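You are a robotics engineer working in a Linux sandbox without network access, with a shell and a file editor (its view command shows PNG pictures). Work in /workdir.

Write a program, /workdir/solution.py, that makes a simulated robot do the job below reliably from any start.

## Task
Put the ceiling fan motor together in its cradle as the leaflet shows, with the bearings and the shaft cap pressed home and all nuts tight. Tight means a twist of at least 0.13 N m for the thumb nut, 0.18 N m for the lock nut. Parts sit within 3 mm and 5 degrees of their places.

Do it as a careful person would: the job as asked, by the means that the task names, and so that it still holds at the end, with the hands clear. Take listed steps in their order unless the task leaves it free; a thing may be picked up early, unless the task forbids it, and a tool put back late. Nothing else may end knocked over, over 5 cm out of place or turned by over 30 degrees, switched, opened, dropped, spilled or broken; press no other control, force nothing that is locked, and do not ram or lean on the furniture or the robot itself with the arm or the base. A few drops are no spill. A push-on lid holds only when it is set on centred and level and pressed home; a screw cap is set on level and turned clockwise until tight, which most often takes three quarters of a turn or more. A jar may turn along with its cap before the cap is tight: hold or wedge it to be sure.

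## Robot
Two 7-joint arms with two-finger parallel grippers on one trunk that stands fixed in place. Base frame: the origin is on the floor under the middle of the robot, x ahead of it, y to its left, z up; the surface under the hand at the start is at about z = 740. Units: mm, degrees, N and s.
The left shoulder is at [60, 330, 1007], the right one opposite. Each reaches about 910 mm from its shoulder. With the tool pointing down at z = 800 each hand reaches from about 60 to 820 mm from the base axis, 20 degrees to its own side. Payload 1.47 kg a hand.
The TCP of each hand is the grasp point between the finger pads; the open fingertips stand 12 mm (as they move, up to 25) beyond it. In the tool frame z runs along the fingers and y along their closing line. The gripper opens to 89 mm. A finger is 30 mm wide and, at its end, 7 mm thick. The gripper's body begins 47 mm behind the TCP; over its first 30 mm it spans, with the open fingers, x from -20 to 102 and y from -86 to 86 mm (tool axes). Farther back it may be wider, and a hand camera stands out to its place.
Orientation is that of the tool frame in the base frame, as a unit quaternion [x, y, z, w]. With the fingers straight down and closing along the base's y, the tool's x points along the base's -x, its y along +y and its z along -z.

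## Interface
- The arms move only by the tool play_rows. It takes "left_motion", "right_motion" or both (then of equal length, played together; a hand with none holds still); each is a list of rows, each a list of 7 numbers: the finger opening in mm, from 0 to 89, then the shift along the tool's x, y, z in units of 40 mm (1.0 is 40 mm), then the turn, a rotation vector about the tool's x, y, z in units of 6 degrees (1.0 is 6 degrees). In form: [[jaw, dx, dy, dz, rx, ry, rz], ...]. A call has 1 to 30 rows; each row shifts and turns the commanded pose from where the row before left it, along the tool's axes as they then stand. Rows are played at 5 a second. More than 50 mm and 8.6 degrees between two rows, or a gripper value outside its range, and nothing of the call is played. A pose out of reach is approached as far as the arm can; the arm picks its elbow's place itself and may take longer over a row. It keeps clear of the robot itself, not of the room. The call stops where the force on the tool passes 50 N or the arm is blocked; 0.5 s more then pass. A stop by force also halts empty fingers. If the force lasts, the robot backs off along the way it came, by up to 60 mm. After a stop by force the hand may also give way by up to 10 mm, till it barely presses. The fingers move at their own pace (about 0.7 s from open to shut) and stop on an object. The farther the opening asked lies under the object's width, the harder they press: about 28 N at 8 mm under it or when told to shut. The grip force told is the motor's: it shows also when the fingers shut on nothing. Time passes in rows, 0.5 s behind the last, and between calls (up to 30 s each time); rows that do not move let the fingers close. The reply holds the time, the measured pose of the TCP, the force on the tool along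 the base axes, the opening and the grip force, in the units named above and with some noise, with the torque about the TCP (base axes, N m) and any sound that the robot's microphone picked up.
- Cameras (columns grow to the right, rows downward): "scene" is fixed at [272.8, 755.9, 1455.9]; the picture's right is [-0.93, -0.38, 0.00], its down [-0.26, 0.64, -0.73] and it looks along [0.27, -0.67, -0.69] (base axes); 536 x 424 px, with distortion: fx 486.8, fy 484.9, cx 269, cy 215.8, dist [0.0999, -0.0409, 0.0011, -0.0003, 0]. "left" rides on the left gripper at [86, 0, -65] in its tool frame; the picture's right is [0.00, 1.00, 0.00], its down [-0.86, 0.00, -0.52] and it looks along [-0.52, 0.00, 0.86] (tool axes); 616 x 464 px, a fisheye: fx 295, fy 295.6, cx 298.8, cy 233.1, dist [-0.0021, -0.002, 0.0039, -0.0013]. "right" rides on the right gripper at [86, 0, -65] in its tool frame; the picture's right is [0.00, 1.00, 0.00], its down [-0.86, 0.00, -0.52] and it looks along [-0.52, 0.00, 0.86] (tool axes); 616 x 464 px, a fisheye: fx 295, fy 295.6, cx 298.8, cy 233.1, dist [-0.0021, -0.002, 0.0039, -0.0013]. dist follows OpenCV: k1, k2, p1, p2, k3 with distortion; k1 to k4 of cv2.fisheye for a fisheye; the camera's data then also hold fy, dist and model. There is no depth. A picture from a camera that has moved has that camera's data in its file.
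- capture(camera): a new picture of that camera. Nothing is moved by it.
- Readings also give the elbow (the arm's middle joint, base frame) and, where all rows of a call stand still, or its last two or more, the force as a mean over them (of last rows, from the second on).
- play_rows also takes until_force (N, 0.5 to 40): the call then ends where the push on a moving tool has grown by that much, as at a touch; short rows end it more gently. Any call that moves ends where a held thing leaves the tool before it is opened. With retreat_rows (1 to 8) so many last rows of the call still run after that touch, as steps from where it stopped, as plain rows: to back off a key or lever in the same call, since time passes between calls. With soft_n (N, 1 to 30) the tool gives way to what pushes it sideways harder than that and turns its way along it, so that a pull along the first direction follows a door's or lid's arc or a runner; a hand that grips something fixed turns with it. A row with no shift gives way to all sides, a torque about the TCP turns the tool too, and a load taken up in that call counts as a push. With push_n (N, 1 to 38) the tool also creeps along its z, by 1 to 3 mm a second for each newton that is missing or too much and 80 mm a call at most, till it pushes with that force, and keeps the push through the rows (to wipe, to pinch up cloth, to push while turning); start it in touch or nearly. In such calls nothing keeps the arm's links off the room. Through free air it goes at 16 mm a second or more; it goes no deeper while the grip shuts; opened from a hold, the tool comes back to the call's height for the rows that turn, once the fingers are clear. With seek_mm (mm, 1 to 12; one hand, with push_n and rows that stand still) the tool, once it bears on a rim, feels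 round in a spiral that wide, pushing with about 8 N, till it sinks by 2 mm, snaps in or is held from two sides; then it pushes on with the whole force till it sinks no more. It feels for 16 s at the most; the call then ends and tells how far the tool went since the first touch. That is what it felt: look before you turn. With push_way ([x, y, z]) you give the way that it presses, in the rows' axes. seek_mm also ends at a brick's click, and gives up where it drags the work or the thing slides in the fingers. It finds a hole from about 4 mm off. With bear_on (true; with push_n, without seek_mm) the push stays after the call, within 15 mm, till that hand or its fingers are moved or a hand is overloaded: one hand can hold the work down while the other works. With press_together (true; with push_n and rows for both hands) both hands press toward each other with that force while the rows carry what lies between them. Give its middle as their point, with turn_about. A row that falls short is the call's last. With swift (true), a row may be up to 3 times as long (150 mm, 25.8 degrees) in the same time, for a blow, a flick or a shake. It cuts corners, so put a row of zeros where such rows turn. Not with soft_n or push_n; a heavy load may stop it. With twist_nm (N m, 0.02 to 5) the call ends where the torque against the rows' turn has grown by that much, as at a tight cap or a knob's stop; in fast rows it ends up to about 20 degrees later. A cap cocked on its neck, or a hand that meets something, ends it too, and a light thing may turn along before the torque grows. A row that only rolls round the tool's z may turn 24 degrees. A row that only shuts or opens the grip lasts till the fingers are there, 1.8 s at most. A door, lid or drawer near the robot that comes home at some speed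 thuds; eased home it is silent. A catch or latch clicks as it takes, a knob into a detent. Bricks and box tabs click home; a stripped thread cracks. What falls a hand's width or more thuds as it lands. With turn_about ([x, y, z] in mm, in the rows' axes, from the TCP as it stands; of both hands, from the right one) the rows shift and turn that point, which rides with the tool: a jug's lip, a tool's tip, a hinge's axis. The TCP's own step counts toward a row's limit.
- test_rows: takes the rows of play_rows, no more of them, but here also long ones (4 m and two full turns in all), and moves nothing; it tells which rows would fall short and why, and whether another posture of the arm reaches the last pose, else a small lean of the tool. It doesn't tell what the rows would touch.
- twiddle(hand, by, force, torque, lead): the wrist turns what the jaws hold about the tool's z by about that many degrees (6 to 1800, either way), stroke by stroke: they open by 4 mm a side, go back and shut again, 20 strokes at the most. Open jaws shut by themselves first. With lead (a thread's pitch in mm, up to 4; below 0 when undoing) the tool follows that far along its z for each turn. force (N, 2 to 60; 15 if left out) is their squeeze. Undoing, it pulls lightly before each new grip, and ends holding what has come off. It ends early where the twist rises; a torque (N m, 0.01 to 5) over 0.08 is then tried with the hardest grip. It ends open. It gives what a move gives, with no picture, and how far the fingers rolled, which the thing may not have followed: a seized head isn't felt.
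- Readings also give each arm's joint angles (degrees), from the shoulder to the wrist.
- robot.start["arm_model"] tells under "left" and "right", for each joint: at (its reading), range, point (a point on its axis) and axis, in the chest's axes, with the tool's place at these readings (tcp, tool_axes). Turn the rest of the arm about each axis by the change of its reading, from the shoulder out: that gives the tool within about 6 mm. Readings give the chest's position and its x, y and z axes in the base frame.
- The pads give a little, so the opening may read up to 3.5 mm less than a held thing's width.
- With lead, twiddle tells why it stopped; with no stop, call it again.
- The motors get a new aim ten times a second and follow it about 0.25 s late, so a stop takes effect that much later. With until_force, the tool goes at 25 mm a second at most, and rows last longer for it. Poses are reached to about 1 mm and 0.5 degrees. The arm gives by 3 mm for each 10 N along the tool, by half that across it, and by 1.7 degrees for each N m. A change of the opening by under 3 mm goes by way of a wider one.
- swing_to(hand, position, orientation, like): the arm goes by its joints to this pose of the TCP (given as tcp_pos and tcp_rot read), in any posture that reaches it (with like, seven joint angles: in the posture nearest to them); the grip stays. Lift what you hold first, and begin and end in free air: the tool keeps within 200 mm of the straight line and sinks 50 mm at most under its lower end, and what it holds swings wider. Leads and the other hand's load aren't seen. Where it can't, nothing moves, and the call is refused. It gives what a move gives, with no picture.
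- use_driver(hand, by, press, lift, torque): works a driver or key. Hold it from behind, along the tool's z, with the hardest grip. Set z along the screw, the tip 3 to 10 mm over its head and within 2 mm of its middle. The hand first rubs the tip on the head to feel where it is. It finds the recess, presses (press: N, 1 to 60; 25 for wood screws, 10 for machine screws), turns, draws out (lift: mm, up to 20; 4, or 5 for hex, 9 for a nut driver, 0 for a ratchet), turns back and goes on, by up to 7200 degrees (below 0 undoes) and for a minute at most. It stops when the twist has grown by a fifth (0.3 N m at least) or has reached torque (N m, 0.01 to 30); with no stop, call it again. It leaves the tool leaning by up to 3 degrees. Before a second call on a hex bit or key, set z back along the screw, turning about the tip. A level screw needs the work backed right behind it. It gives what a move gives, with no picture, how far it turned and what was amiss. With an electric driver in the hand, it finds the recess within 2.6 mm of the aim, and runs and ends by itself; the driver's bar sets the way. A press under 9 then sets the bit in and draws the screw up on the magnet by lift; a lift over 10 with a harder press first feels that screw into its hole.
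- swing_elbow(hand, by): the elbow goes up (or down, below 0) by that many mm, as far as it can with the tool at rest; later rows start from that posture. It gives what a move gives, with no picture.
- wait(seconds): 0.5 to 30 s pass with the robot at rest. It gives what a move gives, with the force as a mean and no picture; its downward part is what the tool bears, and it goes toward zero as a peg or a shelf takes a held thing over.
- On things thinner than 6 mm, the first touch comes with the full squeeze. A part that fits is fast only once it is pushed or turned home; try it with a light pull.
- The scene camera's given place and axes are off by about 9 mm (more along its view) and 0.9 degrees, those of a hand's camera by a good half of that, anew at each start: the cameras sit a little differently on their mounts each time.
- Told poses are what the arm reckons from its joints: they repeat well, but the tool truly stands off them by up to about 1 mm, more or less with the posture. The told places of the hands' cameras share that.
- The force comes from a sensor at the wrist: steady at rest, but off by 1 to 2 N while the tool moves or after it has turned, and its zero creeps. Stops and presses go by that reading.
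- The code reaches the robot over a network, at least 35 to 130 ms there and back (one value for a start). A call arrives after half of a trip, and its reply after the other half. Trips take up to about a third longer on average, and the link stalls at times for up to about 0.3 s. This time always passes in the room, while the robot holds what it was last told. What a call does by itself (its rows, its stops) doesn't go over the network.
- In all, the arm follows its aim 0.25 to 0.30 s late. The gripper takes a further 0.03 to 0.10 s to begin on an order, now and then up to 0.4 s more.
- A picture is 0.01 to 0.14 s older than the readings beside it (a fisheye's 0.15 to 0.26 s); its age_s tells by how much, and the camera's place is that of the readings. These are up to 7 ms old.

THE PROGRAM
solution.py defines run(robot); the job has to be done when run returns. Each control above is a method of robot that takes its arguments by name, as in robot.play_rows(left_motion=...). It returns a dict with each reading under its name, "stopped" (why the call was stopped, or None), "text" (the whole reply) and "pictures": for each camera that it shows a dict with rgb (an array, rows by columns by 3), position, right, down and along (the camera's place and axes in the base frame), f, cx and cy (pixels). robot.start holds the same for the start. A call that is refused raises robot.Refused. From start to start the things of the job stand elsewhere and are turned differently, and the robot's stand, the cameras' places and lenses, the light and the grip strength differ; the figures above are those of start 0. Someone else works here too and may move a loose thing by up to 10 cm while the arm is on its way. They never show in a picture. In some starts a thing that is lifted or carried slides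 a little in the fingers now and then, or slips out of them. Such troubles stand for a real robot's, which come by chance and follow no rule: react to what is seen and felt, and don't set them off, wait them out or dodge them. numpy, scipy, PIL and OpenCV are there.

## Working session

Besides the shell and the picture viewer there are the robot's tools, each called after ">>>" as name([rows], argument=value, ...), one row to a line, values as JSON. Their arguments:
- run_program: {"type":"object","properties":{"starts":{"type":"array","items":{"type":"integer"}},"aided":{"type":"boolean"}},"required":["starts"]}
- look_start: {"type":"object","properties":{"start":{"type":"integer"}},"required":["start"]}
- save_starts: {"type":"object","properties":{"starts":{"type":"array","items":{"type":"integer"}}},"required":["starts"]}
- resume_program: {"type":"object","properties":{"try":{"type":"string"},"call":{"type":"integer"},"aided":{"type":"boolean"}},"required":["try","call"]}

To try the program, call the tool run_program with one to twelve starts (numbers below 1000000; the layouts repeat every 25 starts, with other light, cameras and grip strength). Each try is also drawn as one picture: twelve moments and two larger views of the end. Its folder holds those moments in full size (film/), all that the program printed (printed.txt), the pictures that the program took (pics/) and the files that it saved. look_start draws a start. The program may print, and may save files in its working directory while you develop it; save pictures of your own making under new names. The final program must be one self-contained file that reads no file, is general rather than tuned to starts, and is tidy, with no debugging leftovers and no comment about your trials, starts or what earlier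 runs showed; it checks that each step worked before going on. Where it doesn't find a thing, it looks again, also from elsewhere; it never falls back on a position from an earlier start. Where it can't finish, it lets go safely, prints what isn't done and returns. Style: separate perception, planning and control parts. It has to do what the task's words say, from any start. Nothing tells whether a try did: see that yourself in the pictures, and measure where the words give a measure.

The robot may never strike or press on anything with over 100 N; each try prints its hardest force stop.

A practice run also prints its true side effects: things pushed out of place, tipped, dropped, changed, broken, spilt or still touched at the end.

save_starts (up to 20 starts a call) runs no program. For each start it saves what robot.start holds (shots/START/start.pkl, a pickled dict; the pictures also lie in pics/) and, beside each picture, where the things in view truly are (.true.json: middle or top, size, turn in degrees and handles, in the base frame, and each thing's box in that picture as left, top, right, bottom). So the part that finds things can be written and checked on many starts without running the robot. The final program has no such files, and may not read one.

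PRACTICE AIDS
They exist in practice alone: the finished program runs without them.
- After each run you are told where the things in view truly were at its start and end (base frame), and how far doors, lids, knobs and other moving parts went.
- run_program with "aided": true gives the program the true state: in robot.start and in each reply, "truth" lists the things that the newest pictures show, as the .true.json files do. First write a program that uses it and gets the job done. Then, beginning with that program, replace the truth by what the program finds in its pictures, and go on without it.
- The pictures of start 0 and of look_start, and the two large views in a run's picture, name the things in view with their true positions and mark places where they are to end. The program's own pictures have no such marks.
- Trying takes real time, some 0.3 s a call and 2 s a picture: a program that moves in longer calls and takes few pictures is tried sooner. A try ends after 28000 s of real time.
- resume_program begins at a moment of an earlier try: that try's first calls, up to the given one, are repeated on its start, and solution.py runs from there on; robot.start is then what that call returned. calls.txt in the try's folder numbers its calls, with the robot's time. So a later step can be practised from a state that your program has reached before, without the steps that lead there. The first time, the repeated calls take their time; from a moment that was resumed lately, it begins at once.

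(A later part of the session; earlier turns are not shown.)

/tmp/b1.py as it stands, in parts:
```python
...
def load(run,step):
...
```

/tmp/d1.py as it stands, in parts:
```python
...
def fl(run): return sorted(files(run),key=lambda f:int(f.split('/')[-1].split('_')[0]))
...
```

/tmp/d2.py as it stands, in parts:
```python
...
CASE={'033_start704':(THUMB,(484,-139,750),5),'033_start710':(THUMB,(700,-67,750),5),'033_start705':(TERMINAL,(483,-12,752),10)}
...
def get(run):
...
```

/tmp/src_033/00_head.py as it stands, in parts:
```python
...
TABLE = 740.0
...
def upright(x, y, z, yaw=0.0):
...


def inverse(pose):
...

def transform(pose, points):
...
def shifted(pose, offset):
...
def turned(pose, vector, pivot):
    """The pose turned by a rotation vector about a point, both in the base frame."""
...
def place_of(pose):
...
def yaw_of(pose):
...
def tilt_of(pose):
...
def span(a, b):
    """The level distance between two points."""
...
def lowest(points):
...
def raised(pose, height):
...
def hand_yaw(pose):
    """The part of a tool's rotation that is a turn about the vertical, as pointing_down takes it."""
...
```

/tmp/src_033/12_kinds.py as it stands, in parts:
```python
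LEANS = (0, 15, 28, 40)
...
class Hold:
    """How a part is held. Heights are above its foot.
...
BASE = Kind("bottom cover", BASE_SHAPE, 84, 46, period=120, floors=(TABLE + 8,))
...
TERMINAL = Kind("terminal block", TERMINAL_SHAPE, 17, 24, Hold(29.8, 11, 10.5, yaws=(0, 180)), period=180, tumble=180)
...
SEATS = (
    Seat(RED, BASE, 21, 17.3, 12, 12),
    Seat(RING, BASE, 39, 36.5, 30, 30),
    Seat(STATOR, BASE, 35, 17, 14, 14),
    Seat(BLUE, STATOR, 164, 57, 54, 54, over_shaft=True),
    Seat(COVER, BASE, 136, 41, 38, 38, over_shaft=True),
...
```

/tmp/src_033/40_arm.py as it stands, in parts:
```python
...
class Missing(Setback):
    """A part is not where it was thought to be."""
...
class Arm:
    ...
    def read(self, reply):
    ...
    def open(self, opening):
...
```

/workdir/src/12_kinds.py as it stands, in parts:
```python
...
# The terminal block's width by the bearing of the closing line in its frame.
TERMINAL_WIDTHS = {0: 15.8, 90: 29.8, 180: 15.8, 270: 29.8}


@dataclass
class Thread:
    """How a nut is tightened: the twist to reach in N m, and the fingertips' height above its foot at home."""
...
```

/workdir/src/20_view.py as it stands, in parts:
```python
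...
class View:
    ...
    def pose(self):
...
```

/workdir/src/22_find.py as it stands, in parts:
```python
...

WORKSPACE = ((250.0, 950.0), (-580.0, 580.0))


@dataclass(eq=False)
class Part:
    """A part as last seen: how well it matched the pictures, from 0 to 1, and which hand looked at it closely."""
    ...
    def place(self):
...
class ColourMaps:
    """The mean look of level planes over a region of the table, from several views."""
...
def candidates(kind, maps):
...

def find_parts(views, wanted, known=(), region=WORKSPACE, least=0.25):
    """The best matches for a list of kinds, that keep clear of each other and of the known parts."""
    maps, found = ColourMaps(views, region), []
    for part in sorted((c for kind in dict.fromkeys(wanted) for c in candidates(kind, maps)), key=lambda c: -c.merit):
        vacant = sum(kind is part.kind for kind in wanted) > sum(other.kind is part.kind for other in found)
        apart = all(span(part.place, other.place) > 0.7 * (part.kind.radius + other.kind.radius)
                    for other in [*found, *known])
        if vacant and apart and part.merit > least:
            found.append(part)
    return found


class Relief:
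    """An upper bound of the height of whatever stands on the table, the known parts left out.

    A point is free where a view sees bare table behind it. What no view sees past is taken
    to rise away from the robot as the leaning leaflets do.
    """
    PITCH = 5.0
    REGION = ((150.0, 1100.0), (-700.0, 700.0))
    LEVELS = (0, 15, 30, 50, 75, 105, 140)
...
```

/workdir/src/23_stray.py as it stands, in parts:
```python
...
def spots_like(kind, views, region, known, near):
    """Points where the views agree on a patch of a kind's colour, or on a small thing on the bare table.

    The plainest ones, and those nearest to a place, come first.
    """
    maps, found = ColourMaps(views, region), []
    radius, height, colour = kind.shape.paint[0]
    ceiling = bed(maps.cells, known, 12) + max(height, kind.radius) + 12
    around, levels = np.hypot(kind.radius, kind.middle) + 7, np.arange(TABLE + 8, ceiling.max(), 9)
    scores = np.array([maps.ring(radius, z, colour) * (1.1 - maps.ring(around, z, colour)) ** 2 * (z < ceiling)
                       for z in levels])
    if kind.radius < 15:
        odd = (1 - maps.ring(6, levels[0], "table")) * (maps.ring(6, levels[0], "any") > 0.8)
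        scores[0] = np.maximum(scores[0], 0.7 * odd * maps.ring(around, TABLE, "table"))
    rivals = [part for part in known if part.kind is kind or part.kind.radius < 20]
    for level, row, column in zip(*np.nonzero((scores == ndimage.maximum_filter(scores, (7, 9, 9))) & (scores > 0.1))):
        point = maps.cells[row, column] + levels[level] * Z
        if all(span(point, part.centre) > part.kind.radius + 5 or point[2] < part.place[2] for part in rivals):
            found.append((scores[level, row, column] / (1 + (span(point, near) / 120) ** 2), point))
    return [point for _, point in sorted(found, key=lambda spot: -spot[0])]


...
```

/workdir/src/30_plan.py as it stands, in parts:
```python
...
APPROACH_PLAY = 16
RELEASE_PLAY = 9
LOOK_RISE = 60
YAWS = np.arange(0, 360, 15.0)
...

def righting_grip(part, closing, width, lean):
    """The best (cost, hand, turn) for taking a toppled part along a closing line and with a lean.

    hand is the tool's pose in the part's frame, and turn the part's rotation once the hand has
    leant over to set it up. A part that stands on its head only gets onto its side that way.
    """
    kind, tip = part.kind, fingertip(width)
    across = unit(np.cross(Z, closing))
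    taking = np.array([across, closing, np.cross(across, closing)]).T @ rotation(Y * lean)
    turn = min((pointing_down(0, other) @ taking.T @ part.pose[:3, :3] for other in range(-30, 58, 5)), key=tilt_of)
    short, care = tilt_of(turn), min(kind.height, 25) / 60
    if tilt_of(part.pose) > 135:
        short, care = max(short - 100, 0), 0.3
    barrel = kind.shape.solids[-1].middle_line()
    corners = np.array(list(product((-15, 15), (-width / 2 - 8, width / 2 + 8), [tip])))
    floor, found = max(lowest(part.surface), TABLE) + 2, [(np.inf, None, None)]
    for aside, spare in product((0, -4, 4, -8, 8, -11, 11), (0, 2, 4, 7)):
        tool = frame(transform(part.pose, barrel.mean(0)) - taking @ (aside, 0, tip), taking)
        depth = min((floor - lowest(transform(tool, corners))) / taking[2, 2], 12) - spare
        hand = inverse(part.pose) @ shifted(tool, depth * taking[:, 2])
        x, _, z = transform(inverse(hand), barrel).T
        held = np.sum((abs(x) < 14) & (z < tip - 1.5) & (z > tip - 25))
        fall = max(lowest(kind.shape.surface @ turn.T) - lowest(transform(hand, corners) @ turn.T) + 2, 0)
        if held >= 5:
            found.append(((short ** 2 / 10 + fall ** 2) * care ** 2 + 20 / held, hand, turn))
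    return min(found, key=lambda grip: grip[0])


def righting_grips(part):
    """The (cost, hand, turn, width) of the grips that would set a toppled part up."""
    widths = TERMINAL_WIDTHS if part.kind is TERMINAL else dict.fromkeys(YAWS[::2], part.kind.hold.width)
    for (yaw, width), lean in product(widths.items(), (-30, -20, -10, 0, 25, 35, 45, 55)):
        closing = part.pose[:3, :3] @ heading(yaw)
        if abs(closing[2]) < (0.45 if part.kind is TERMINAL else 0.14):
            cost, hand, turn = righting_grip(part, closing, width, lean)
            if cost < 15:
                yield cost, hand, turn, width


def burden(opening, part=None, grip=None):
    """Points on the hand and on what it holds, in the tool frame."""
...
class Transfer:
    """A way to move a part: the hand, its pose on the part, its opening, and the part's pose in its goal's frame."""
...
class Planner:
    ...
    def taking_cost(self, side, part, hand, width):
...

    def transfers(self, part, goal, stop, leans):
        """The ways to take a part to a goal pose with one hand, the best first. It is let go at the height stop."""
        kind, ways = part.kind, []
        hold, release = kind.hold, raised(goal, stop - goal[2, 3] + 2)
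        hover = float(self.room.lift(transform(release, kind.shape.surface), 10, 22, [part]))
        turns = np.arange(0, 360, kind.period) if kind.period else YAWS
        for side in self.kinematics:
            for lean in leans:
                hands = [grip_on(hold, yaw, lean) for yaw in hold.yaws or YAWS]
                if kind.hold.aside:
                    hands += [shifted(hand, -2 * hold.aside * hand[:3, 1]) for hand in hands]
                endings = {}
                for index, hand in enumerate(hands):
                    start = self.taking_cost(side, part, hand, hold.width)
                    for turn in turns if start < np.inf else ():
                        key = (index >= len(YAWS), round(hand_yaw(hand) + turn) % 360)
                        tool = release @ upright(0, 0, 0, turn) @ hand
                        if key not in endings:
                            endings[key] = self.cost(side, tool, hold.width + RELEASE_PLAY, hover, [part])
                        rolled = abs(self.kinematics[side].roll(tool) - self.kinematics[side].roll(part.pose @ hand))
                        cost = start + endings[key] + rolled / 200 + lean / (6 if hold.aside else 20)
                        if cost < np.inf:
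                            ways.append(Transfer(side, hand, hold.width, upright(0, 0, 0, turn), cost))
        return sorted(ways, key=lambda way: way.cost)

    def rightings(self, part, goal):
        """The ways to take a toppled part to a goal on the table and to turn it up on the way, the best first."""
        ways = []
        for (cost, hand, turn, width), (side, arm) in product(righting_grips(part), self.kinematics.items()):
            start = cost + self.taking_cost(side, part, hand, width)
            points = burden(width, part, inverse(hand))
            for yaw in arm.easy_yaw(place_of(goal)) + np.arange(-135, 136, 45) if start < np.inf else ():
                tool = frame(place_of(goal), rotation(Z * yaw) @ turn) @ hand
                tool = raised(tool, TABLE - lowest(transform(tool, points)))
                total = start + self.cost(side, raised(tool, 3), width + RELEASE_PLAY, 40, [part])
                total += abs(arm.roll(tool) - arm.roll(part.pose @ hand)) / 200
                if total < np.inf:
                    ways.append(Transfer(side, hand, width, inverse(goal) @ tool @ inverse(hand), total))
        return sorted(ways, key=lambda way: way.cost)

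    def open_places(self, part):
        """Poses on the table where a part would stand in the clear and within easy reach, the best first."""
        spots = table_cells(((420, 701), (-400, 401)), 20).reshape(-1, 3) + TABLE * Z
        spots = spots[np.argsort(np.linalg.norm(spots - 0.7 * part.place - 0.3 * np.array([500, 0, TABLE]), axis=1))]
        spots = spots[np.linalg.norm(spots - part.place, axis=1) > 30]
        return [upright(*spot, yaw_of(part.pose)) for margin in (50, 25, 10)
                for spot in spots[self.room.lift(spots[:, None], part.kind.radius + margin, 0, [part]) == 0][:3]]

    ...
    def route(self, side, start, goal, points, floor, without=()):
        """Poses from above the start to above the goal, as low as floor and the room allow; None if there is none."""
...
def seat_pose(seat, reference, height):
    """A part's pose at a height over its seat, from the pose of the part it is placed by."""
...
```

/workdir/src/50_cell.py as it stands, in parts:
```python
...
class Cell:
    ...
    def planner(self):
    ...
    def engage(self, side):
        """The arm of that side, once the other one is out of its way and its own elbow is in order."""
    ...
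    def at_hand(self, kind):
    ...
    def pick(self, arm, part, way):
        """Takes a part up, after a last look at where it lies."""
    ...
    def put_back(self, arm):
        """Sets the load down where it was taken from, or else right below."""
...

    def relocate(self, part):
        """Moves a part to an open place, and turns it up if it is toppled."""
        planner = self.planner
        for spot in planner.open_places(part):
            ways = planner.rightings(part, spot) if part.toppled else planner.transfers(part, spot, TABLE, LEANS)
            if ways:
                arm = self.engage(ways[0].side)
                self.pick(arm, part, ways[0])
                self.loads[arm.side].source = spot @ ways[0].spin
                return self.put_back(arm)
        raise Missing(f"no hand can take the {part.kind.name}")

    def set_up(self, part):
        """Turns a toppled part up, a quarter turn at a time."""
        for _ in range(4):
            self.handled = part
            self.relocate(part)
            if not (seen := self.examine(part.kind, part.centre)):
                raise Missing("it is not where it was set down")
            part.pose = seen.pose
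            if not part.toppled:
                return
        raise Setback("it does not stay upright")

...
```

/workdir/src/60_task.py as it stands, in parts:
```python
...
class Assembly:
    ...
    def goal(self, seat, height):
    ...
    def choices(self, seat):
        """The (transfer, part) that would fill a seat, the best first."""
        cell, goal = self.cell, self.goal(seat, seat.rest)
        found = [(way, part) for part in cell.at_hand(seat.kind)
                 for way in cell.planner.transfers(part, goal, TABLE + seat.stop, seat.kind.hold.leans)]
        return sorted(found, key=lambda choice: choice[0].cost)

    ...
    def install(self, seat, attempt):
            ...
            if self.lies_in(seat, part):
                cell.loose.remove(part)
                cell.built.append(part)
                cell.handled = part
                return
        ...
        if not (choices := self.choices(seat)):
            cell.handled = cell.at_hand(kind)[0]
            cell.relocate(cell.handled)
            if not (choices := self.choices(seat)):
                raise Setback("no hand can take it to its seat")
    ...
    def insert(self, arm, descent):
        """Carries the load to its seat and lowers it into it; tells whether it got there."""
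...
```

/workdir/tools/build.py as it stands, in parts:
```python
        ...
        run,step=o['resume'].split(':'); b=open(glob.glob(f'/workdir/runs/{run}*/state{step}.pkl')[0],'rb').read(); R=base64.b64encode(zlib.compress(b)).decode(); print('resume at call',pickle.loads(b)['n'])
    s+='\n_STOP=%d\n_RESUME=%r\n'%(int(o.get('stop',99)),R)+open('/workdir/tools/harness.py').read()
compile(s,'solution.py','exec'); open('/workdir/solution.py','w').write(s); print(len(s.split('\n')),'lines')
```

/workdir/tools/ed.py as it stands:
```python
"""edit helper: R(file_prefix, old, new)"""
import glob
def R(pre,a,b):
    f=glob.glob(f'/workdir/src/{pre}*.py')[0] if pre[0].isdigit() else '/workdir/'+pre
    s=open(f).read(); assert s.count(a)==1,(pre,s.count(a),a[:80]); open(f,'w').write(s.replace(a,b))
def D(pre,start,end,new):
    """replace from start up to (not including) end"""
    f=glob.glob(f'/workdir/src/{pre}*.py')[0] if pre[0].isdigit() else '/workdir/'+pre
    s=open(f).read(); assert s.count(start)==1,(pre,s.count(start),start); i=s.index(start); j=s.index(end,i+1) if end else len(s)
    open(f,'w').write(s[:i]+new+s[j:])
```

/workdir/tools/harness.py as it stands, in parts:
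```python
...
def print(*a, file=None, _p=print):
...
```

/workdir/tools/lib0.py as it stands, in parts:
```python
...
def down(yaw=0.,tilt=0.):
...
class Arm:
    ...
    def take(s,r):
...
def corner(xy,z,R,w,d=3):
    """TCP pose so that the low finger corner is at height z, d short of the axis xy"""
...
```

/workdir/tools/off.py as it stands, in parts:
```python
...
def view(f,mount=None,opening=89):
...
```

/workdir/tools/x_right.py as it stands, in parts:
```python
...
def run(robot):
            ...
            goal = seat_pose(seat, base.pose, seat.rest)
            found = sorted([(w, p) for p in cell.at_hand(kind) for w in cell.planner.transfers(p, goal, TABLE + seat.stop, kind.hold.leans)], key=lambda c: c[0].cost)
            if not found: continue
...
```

View /workdir/view/a.png

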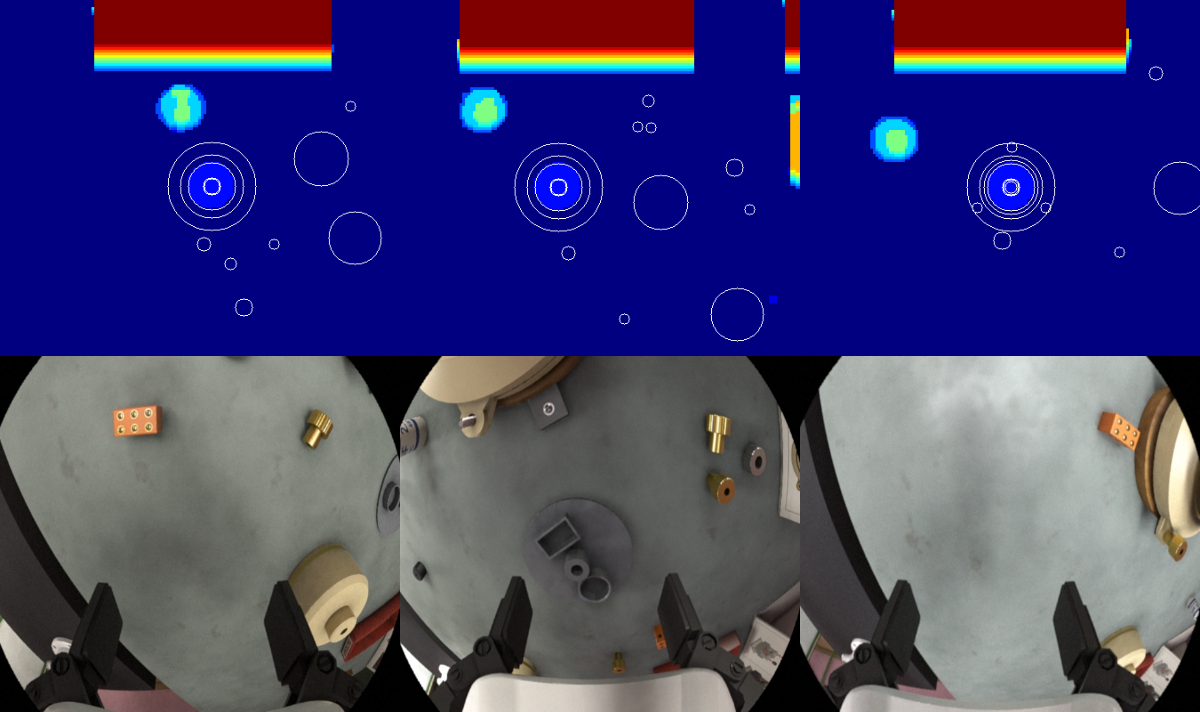

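```bash
cd /workdir; cat > /tmp/e4.py <<'EOF'
import sys; sys.path.insert(0,'/workdir/tools')
from ed import R,D
# parts of this job lie about the cradle
R('22','''WORKSPACE = ((250.0, 950.0), (-580.0, 580.0))
''','''WORKSPACE = ((250.0, 950.0), (-580.0, 580.0))
KIT_RADIUS = 575.0  # about the cradle; what lies farther off belongs to other jobs
''')
D('22','def find_parts(','class Relief','''def remoteness(point, known):
    """How far a point lies from the cradle, as a share of the kit's radius; 0 while the cradle isn't known."""
    return next((span(point, part.place) / KIT_RADIUS for part in known if part.kind is BASE), 0.0)


def find_parts(views, wanted, known=(), region=WORKSPACE, least=0.25):
    """The best matches for a list of kinds, that keep clear of each other and of the known parts."""
    maps, found = ColourMaps(views, region), []
    matches = [part for kind in dict.fromkeys(wanted) for part in candidates(kind, maps)]
    for part in sorted(matches, key=lambda part: -part.merit / (1 + 2 * remoteness(part.place, known) ** 10)):
        vacant = sum(kind is part.kind for kind in wanted) > sum(other.kind is part.kind for other in found)
        apart = all(span(part.place, other.place) > 0.7 * (part.kind.radius + other.kind.radius)
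                    for other in [*found, *known])
        if vacant and apart and part.merit > least and remoteness(part.place, known) < 1:
            found.append(part)
    return found


''')
R('23','''        if all(span(point, part.centre) > part.kind.radius + 5 or point[2] < part.place[2] for part in rivals):
''','''        apart = all(span(point, part.centre) > part.kind.radius + 5 or point[2] < part.place[2] for part in rivals)
        if apart and remoteness(point, known) < 1:
''')
# other grips and moves
R('12','''TERMINAL_WIDTHS = {0: 15.8, 90: 29.8, 180: 15.8, 270: 29.8}
''','''TERMINAL_WIDTHS = {0: 15.8, 90: 29.8, 180: 15.8, 270: 29.8}

# Holds that won't do for the seat, but take a part out of a tight corner.
SPARE_HOLDS = {TERMINAL: [Hold(15.8, 11, 10.5, yaws=(90, 270))]}
''')
R('30','''def righting_grip(part, closing, width, lean):
    """The best (cost, hand, turn) for taking a toppled part along a closing line and with a lean.

    hand is the tool's pose in the part's frame, and turn the part's rotation once the hand has
    leant over to set it up. A part that stands on its head only gets onto its side that way.
    """''','''def toppled_grip(part, closing, width, lean, righting):
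    """The best (cost, hand, turn) for taking a toppled part along a closing line and with a lean.

    hand is the tool's pose in the part's frame, and turn the part's rotation when it is put down. For
    righting, the hand leans over on the way. A part that stands on its head only gets onto its side so.
    """''')
R('30','''    if tilt_of(part.pose) > 135:
        short, care = max(short - 100, 0), 0.3
''','''    if not righting:
        turn, short = part.pose[:3, :3], abs(lean) / 5
    elif tilt_of(part.pose) > 135:
        short, care = max(short - 100, 0), 0.3
''')
R('30','''def righting_grips(part):
    """The (cost, hand, turn, width) of the grips that would set a toppled part up."""''','''def toppled_grips(part, righting):
    """The (cost, hand, turn, width) of the grips that would set a toppled part up, or else move it as it lies."""''')
R('30','righting_grip(part, closing, width, lean)\n','toppled_grip(part, closing, width, lean, righting)\n')
R('30','product(righting_grips(part), self','product(toppled_grips(part, True), self')
R('30','''    def transfers(self, part, goal, stop, leans):
''','''    def transfers(self, part, hold, goal, stop, leans):
''')
R('30','''        hold, release = kind.hold, raised(goal, stop - goal[2, 3] + 2)
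''','''        release = raised(goal, stop - goal[2, 3] + 2)
''')
R('30','''    def open_places(self, part):''','''    def turnings(self, part, goal):
        """The ways to lay a toppled part down at a goal, so turned that a hand can set it up there, the best first."""
        rights, ways = list(toppled_grips(part, True)), []
        takes = [(cost + self.taking_cost(side, part, hand, width), side, hand, width)
                 for (cost, hand, _, width), side in product(toppled_grips(part, False), self.kinematics)]
        takes = sorted((take for take in takes if take[0] < np.inf), key=lambda take: take[0])[:6]
        offset = place_of(goal) - part.centre * (1, 1, 0) - lowest(part.surface) * Z
        for yaw in YAWS[::2] if takes else ():
            laid = shifted(turned(part.pose, Z * yaw, part.centre), offset)
            later = min((cost + self.cost(side, laid @ hand, width + APPROACH_PLAY, LOOK_RISE + 8, [part])
                         for (cost, hand, _, width), side in product(rights, self.kinematics)), default=0)
            for start, side, hand, width in takes if later < np.inf else ():
                total = start + later + self.cost(side, raised(laid @ hand, 3), width + RELEASE_PLAY, 40, [part])
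                if total < np.inf:
                    ways.append(Transfer(side, hand, width, inverse(goal) @ laid, total))
        return sorted(ways, key=lambda way: way.cost)

    def removal(self, part):
        """An open place for a part and a way to take it there, upright if that can be done; None if there is none."""
        spots = self.open_places(part)
        if part.toppled:
            plans = chain(((spot, self.rightings(part, spot)) for spot in spots),
                          ((spot, self.turnings(part, spot)) for spot in spots))
        else:
            plans = ((spot, self.transfers(part, hold, spot, TABLE, LEANS))
                     for hold in [part.kind.hold, *SPARE_HOLDS.get(part.kind, ())] for spot in spots)
        return next(((spot, ways[0]) for spot, ways in plans if ways), None)

    def open_places(self, part):''')
D('50','    def relocate(self, part):','    def set_up(','''    def remove(self, part):
        """Moves a part to an open place, turning it up if it is toppled and that can be done; tells whether it did."""
        if not (plan := self.planner.removal(part)):
            return False
        spot, way = plan
        arm = self.engage(way.side)
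        self.pick(arm, part, way)
        self.loads[arm.side].source = spot @ way.spin
        self.put_back(arm)
        return True

    def relocate(self, part):
        """Moves a part to an open place, after its nearest neighbours if they leave no room for the hand."""
        def distance(other):
            return span(other.centre, part.centre) - other.kind.radius - part.kind.radius

        neighbours = [other for other in self.loose if other is not part and not other.askew and distance(other) < 45]
        if self.remove(part):
            return
        for other in sorted(neighbours, key=distance)[:2]:
            if self.remove(other) and self.remove(part):
                return
        self.handled = part
        raise Missing(f"no hand can take the {part.kind.name}")

''')
R('50','''        for _ in range(4):
            self.handled = part
''','''        for _ in range(5):
''')
R('60','''                 for way in cell.planner.transfers(part, goal, TABLE + seat.stop, seat.kind.hold.leans)]''','''                 for way in cell.planner.transfers(part, hold, goal, TABLE + seat.stop, hold.leans)]''')
R('60','''        cell, goal = self.cell, self.goal(seat, seat.rest)
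''','''        cell, hold, goal = self.cell, seat.kind.hold, self.goal(seat, seat.rest)
''')
R('60','''            cell.handled = cell.at_hand(kind)[0]
            cell.relocate(cell.handled)
''','''            cell.relocate(cell.at_hand(kind)[0])
''')
R('tools/x_right.py','transfers(p, goal','transfers(p, kind.hold, goal')
EOF
python3 /tmp/e4.py; cat > /tmp/d3.py <<'EOF'
exec(open('/tmp/d2.py').read().split("if __name__=='__main__':\n    with Pool(2) as pool:\n        for r in pool.imap(state")[0])
def one(run):
    l,b,pl=get(run); p=l[-1]; out=run; kind,_,step=CASE[run]; seat=SEATS[step]
    for i in range(3):
        t=time.process_time(); plan=pl.removal(p)
        if not plan: out+='\n  none'; break
        spot,w=plan; a=p.pose@w.hand; e=spot@w.spin@w.hand
        out+='\n  %s w%.0f cost %.1f take yaw %.0f lean %.0f z%.0f -> put yaw %.0f lean %.0f z%.0f; part %s low %.1f %.0fs'%(w.side,w.width,w.cost,hand_yaw(a),180-tilt_of(a),a[2,3],hand_yaw(e),180-tilt_of(e),e[2,3],P(spot@w.spin),lowest(transform(spot@w.spin,kind.shape.surface)),time.process_time()-t)
        out+=' route %s'%bool(pl.route(w.side,raised(a,20),raised(e,22),burden(w.width,p,inverse(w.hand)),TABLE+20))
        p.pose=spot@w.spin
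        if not p.toppled:
            p.pose=upright(*p.place[:2],TABLE,yaw_of(p.pose)); ref=[q for q in b if q.kind is seat.on][0]
            W=pl.transfers(p,kind.hold,seat_pose(seat,ref.pose,seat.rest),TABLE+seat.stop,kind.hold.leans); out+='\n  to seat: %d ways, cost %s'%(len(W),[round(x.cost,1) for x in W[:2]]); break
    return out
def f723(run):
    M,bp=pickle.load(open(f'/tmp/acq_{run}.pkl','rb')); V=[view(f,M[f.split('_')[-1]]) for f in fl(run)[:16]]
    return '; '.join('%s %.0f,%.0f m%.2f'%(p.kind.name[:6],*p.place[:2],p.merit) for p in find_parts(V,[s.kind for s in SEATS],[Part(BASE,bp)]))
with Pool(2) as pool:
    r=pool.apply_async(f723,('033_start723',))
    for s in pool.imap(one,list(CASE)): print(s,flush=True)
    print(r.get())
EOF
time python3 /tmp/d3.py; grep -h 'inspect terminal\|inspect capac' runs/031_*/log.txt | sed 's/.*inspect//; s/\[.*seen//' | cut -c1-120
```

```text
033_start704
  right w19 cost 4.5 take yaw -141 lean 0 z767 -> put yaw 159 lean 0 z767; part (428.3 -135.6 749.4 y-20.5 t89.4) low 740.0 2s route True
  right w19 cost 5.8 take yaw 159 lean 30 z771 -> put yaw 115 lean 55 z769; part (460.0 -140.0 740.3 y-64.6 t4.4) low 740.0 0s route True
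  to seat: 1557 ways, cost [np.float64(0.0), np.float64(0.0)]
033_start710
  right w19 cost 6.1 take yaw -111 lean 0 z767 -> put yaw 99 lean 0 z767; part (658.1 -27.7 750.7 y98.8 t92.7) low 740.0 1s route True
  right w19 cost 4.8 take yaw 99 lean 30 z771 -> put yaw -109 lean 55 z769; part (700.0 -20.0 740.6 y70.8 t7.7) low 740.0 0s route True
  to seat: 334 ways, cost [np.float64(1.6), np.float64(1.6)]
033_start705
  right w16 cost 1.6 take yaw -24 lean 0 z776 -> put yaw -24 lean 0 z776; part (460.0 20.0 740.0 y-113.7 t0.0) low 740.0 1s route True
  to seat: 26 ways, cost [np.float64(3.0), np.float64(3.0)]
rotor  733,421 m0.72; shaft  508,96 m0.67; canopy 687,-281 m0.63; lock n 500,-83 m0.58; top co 547,279 m0.58; blue b 768,73 m0.57; red be 796,-113 m0.51; thumb  750,-50 m0.45; carrie 600,-115 m0.44; thumb  476,15 m0.44; thumb  394,-71 m0.43; capaci 463,91 m0.42; termin 403,-238 m0.43; stator 739,278 m0.40
 terminal block  (582.0 98.3 825.8 y90.8 t0.0) m0.48 TRUE(582.0 99.0 826..850 y91 t0)
 capacitor  (582.9 41.5 826.3 y0.6 t0.0) m0.63 TRUE(582.0 42.0 826..871 y179 t0)
 terminal block  (580.3 149.4 825.3 y-89.4 t0.0) m0.43 TRUE(582.0 148.0 826..850 y-90 t0)
 capacitor  (582.0 91.0 826.3 y75.4 t0.0) m0.47 TRUE(582.0 91.0 826..871 y-82 t0)
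 terminal block  (583.6 46.9 825.9 y-90.7 t0.0) m0.43 TRUE(584.0 49.0 826..850 y88 t0)
 capacitor  (583.6 -9.5 826.2 y29.2 t0.0) m0.72 TRUE(584.0 -9.0 826..871 y-62 t0)
 terminal block  (583.0 -1.3 825.7 y-91.2 t0.0) m0.38 TRUE(583.0 -1.0 826..850 y-91 t0)
 capacitor  (581.7 -59.3 825.8 y44.0 t0.0) m0.53 TRUE(582.0 -59.0 826..871 y-106 t0)
 terminal block  (583.9 148.1 825.7 y-89.9 t0.0) m0.46 TRUE(584.0 148.0 826..850 y90 t0)
 capacitor  (583.6 90.1 826.0 y-29.7 t0.0) m0.69 TRUE(583.0 90.0 826..871 y13 t0)
 terminal block  (582.2 147.9 825.2 y89.5 t0.0) m0.54 TRUE(582.0 149.0 826..850 y-91 t0)
 capacitor  (583.1 90.9 825.9 y0.2 t0.0) m0.56 TRUE(582.0 91.0 826..871 y-142 t0)
 terminal block  (581.5 -0.8 825.2 y-91.0 t0.0) m0.51 TRUE(582.0 -1.0 826..850 y-91 t0)
 capacitor  (581.1 -58.3 826.2 y29.0 t0.0) m0.69 TRUE(581.0 -59.0 826..871 y88 t0)
 terminal block  (580.9 100.2 825.9 y89.7 t0.0) m0.42 TRUE(582.0 100.0 826..850 y90 t0)
 capacitor  (583.0 42.9 826.1 y-0.5 t0.0) m0.67 TRUE(583.0 42.0 826..871 y33 t0)
 terminal block  (583.6 -1.7 826.1 y90.0 t0.0) m0.35 TRUE(583.0 -2.0 826..850 y90 t0)
 capacitor  (584.7 -59.1 826.1 y-13.1 t0.0) m0.71 TRUE(584.0 -59.0 826..871 y168 t0)
 terminal block  (631.0 47.2 825.7 y-90.2 t0.0) m0.52 TRUE(631.0 47.0 826..850 y-90 t0)
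 capacitor  (632.0 -9.3 826.5 y29.8 t0.0) m0.70 TRUE(632.0 -10.0 826..871 y129 t0)
real	0m13.605s
user	0m20.649s
sys	0m0.196s
```

```bash
cd /workdir && ls src tools && python3 tools/build.py final && wc -l solution.py && awk 'length>120' solution.py | head && python3 -m py_compile solution.py && (python3 -m pyflakes solution.py 2>&1 | head -20); grep -n "righting_grip" solution.py; nproc
```

```text
src:
00_head.py
10_models.py
12_kinds.py
20_view.py
22_find.py
23_stray.py
24_track.py
30_plan.py
40_arm.py
50_cell.py
60_task.py

tools:
build.py
circ.py
ed.py
exp.py
geo.py
harness.py
last.sh
lay.py
lib0.py
mont.py
off.py
seg.sh
tune.py
x_drop.py
x_right.py
2319 lines
2318 solution.py
python3.13: No module named pyflakes
2
```

```bash
cd /workdir && diff -r /tmp/src_033 src
```

```text
diff -r /tmp/src_033/12_kinds.py src/12_kinds.py
60a61,63
> # Holds that won't do for the seat, but take a part out of a tight corner.
> SPARE_HOLDS = {TERMINAL: [Hold(15.8, 11, 10.5, yaws=(90, 270))]}
> 
diff -r /tmp/src_033/22_find.py src/22_find.py
7a8
> KIT_RADIUS = 575.0  # about the cradle; what lies farther off belongs to other jobs
151a153,157
> def remoteness(point, known):
>     """How far a point lies from the cradle, as a share of the kit's radius; 0 while the cradle isn't known."""
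>     return next((span(point, part.place) / KIT_RADIUS for part in known if part.kind is BASE), 0.0)
> 
> 
155c161,162
<     for part in sorted((c for kind in dict.fromkeys(wanted) for c in candidates(kind, maps)), key=lambda c: -c.merit):
---
>     matches = [part for kind in dict.fromkeys(wanted) for part in candidates(kind, maps)]
>     for part in sorted(matches, key=lambda part: -part.merit / (1 + 2 * remoteness(part.place, known) ** 10)):
159c166
<         if vacant and apart and part.merit > least:
---
>         if vacant and apart and part.merit > least and remoteness(part.place, known) < 1:
diff -r /tmp/src_033/23_stray.py src/23_stray.py
51c51,52
<         if all(span(point, part.centre) > part.kind.radius + 5 or point[2] < part.place[2] for part in rivals):
---
>         apart = all(span(point, part.centre) > part.kind.radius + 5 or point[2] < part.place[2] for part in rivals)
>         if apart and remoteness(point, known) < 1:
diff -r /tmp/src_033/30_plan.py src/30_plan.py
113c113
< def righting_grip(part, closing, width, lean):
---
> def toppled_grip(part, closing, width, lean, righting):
116,117c116,117
<     hand is the tool's pose in the part's frame, and turn the part's rotation once the hand has
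<     leant over to set it up. A part that stands on its head only gets onto its side that way.
---
>     hand is the tool's pose in the part's frame, and turn the part's rotation when it is put down. For
>     righting, the hand leans over on the way. A part that stands on its head only gets onto its side so.
124c124,126
<     if tilt_of(part.pose) > 135:
---
>     if not righting:
>         turn, short = part.pose[:3, :3], abs(lean) / 5
>     elif tilt_of(part.pose) > 135:
141,142c143,144
< def righting_grips(part):
<     """The (cost, hand, turn, width) of the grips that would set a toppled part up."""
---
> def toppled_grips(part, righting):
>     """The (cost, hand, turn, width) of the grips that would set a toppled part up, or else move it as it lies."""
147c149
<             cost, hand, turn = righting_grip(part, closing, width, lean)
---
>             cost, hand, turn = toppled_grip(part, closing, width, lean, righting)
189c191
<     def transfers(self, part, goal, stop, leans):
---
>     def transfers(self, part, hold, goal, stop, leans):
192c194
<         hold, release = kind.hold, raised(goal, stop - goal[2, 3] + 2)
---
>         release = raised(goal, stop - goal[2, 3] + 2)
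217c219
<         for (cost, hand, turn, width), (side, arm) in product(righting_grips(part), self.kinematics.items()):
---
>         for (cost, hand, turn, width), (side, arm) in product(toppled_grips(part, True), self.kinematics.items()):
227a230,257
> 
>     def turnings(self, part, goal):
>         """The ways to lay a toppled part down at a goal, so turned that a hand can set it up there, the best first."""
>         rights, ways = list(toppled_grips(part, True)), []
>         takes = [(cost + self.taking_cost(side, part, hand, width), side, hand, width)
>                  for (cost, hand, _, width), side in product(toppled_grips(part, False), self.kinematics)]
>         takes = sorted((take for take in takes if take[0] < np.inf), key=lambda take: take[0])[:6]
>         offset = place_of(goal) - part.centre * (1, 1, 0) - lowest(part.surface) * Z
>         for yaw in YAWS[::2] if takes else ():
>             laid = shifted(turned(part.pose, Z * yaw, part.centre), offset)
>             later = min((cost + self.cost(side, laid @ hand, width + APPROACH_PLAY, LOOK_RISE + 8, [part])
>                          for (cost, hand, _, width), side in product(rights, self.kinematics)), default=0)
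>             for start, side, hand, width in takes if later < np.inf else ():
>                 total = start + later + self.cost(side, raised(laid @ hand, 3), width + RELEASE_PLAY, 40, [part])
>                 if total < np.inf:
>                     ways.append(Transfer(side, hand, width, inverse(goal) @ laid, total))
>         return sorted(ways, key=lambda way: way.cost)
> 
>     def removal(self, part):
>         """An open place for a part and a way to take it there, upright if that can be done; None if there is none."""
>         spots = self.open_places(part)
>         if part.toppled:
>             plans = chain(((spot, self.rightings(part, spot)) for spot in spots),
>                           ((spot, self.turnings(part, spot)) for spot in spots))
>         else:
>             plans = ((spot, self.transfers(part, hold, spot, TABLE, LEANS))
>                      for hold in [part.kind.hold, *SPARE_HOLDS.get(part.kind, ())] for spot in spots)
>         return next(((spot, ways[0]) for spot, ways in plans if ways), None)
diff -r /tmp/src_033/50_cell.py src/50_cell.py
283a284,294
>     def remove(self, part):
>         """Moves a part to an open place, turning it up if it is toppled and that can be done; tells whether it did."""
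>         if not (plan := self.planner.removal(part)):
>             return False
>         spot, way = plan
>         arm = self.engage(way.side)
>         self.pick(arm, part, way)
>         self.loads[arm.side].source = spot @ way.spin
>         self.put_back(arm)
>         return True
> 
285,293c296,306
<         """Moves a part to an open place, and turns it up if it is toppled."""
<         planner = self.planner
<         for spot in planner.open_places(part):
<             ways = planner.rightings(part, spot) if part.toppled else planner.transfers(part, spot, TABLE, LEANS)
<             if ways:
<                 arm = self.engage(ways[0].side)
<                 self.pick(arm, part, ways[0])
<                 self.loads[arm.side].source = spot @ ways[0].spin
<                 return self.put_back(arm)
---
>         """Moves a part to an open place, after its nearest neighbours if they leave no room for the hand."""
>         def distance(other):
>             return span(other.centre, part.centre) - other.kind.radius - part.kind.radius
> 
>         neighbours = [other for other in self.loose if other is not part and not other.askew and distance(other) < 45]
>         if self.remove(part):
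>             return
>         for other in sorted(neighbours, key=distance)[:2]:
>             if self.remove(other) and self.remove(part):
>                 return
>         self.handled = part
298,299c311
<         for _ in range(4):
<             self.handled = part
---
>         for _ in range(5):
diff -r /tmp/src_033/60_task.py src/60_task.py
60c60
<         cell, goal = self.cell, self.goal(seat, seat.rest)
---
>         cell, hold, goal = self.cell, seat.kind.hold, self.goal(seat, seat.rest)
62c62
<                  for way in cell.planner.transfers(part, goal, TABLE + seat.stop, seat.kind.hold.leans)]
---
>                  for way in cell.planner.transfers(part, hold, goal, TABLE + seat.stop, hold.leans)]
83,84c83
<             cell.handled = cell.at_hand(kind)[0]
<             cell.relocate(cell.handled)
---
>             cell.relocate(cell.at_hand(kind)[0])
```

```bash
cd /workdir && cat > /tmp/chk.py <<'E'
import ast, builtins, re
src=open('solution.py').read(); t=ast.parse(src)
defined=set(dir(builtins)); used=set(); attrs=set(); defs=[]
for n in ast.walk(t):
    if isinstance(n,(ast.FunctionDef,ast.ClassDef)): defined.add(n.name); defs.append(n.name)
    elif isinstance(n,ast.Name): (used if isinstance(n.ctx,ast.Load) else defined).add(n.id)
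    elif isinstance(n,ast.arg): defined.add(n.arg)
    elif isinstance(n,ast.alias): defined.add((n.asname or n.name).split('.')[0]); defs.append((n.asname or n.name).split('.')[0])
    elif isinstance(n,ast.ExceptHandler) and n.name: defined.add(n.name)
    elif isinstance(n,ast.Attribute): attrs.add(n.attr)
print('undefined',used-defined)
print('unused defs',[d for d in defs if d not in used and d not in attrs])
print('unused consts',[x for x in defined if x.isupper() and x not in used])
E
python3 /tmp/chk.py; ls -d */ ; for d in $(ls -d tries/03[13]* runs/03[13]* 2>/dev/null); do echo $d $(tail -1 $d/calls.txt | cut -c1-60) $(stat -c %y $d/calls.txt | cut -c1-19); done
```

```text
undefined set()
unused defs ['__init__', '__init__', '__init__', '__init__', '__init__', '__init__', '__init__', '__init__', '__init__', '__init__']
unused consts ['CROWDING', 'LEVELS', 'EASE', 'REGION', 'COMPLIANCE', 'PITCH']
__pycache__/
pics/
runs/
shots/
src/
start0/
tools/
view/
runs/031_start606 1107 1829.5 s swing_to 1970-01-01 00:00:00
runs/031_start608 1080 1763.8 s swing_to 1970-01-01 00:00:00
runs/031_start609 1021 1640.4 s swing_to 1970-01-01 00:00:00
runs/031_start611 1042 1714.6 s swing_to 1970-01-01 00:00:00
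runs/031_start614 1058 1739.8 s swing_to 1970-01-01 00:00:00
runs/031_start618 1226 1995.5 s swing_to 1970-01-01 00:00:00
runs/031_start619 1158 1986.4 s swing_to 1970-01-01 00:00:00
runs/031_start620 1486 2414.3 s swing_to 1970-01-01 00:00:00
runs/031_start622 1014 1650.1 s swing_to 1970-01-01 00:00:00
runs/031_start624 1101 1879.6 s swing_to 1970-01-01 00:00:00
runs/033_start700 1068 1628.3 s swing_to 1970-01-01 00:00:00
runs/033_start701 1042 1680.3 s swing_to 1970-01-01 00:00:00
runs/033_start703 1142 1900.1 s swing_to 1970-01-01 00:00:00
runs/033_start704 933 1436.1 s swing_to 1970-01-01 00:00:00
runs/033_start705 1273 2155.0 s swing_to 1970-01-01 00:00:00
runs/033_start710 705 1040.0 s swing_to 1970-01-01 00:00:00
runs/033_start712 1094 1732.7 s swing_to 1970-01-01 00:00:00
runs/033_start713 1221 1939.1 s swing_to 1970-01-01 00:00:00
runs/033_start715 1038 1668.9 s swing_to 1970-01-01 00:00:00
runs/033_start723 1551 2806.7 s swing_to 1970-01-01 00:00:00
```

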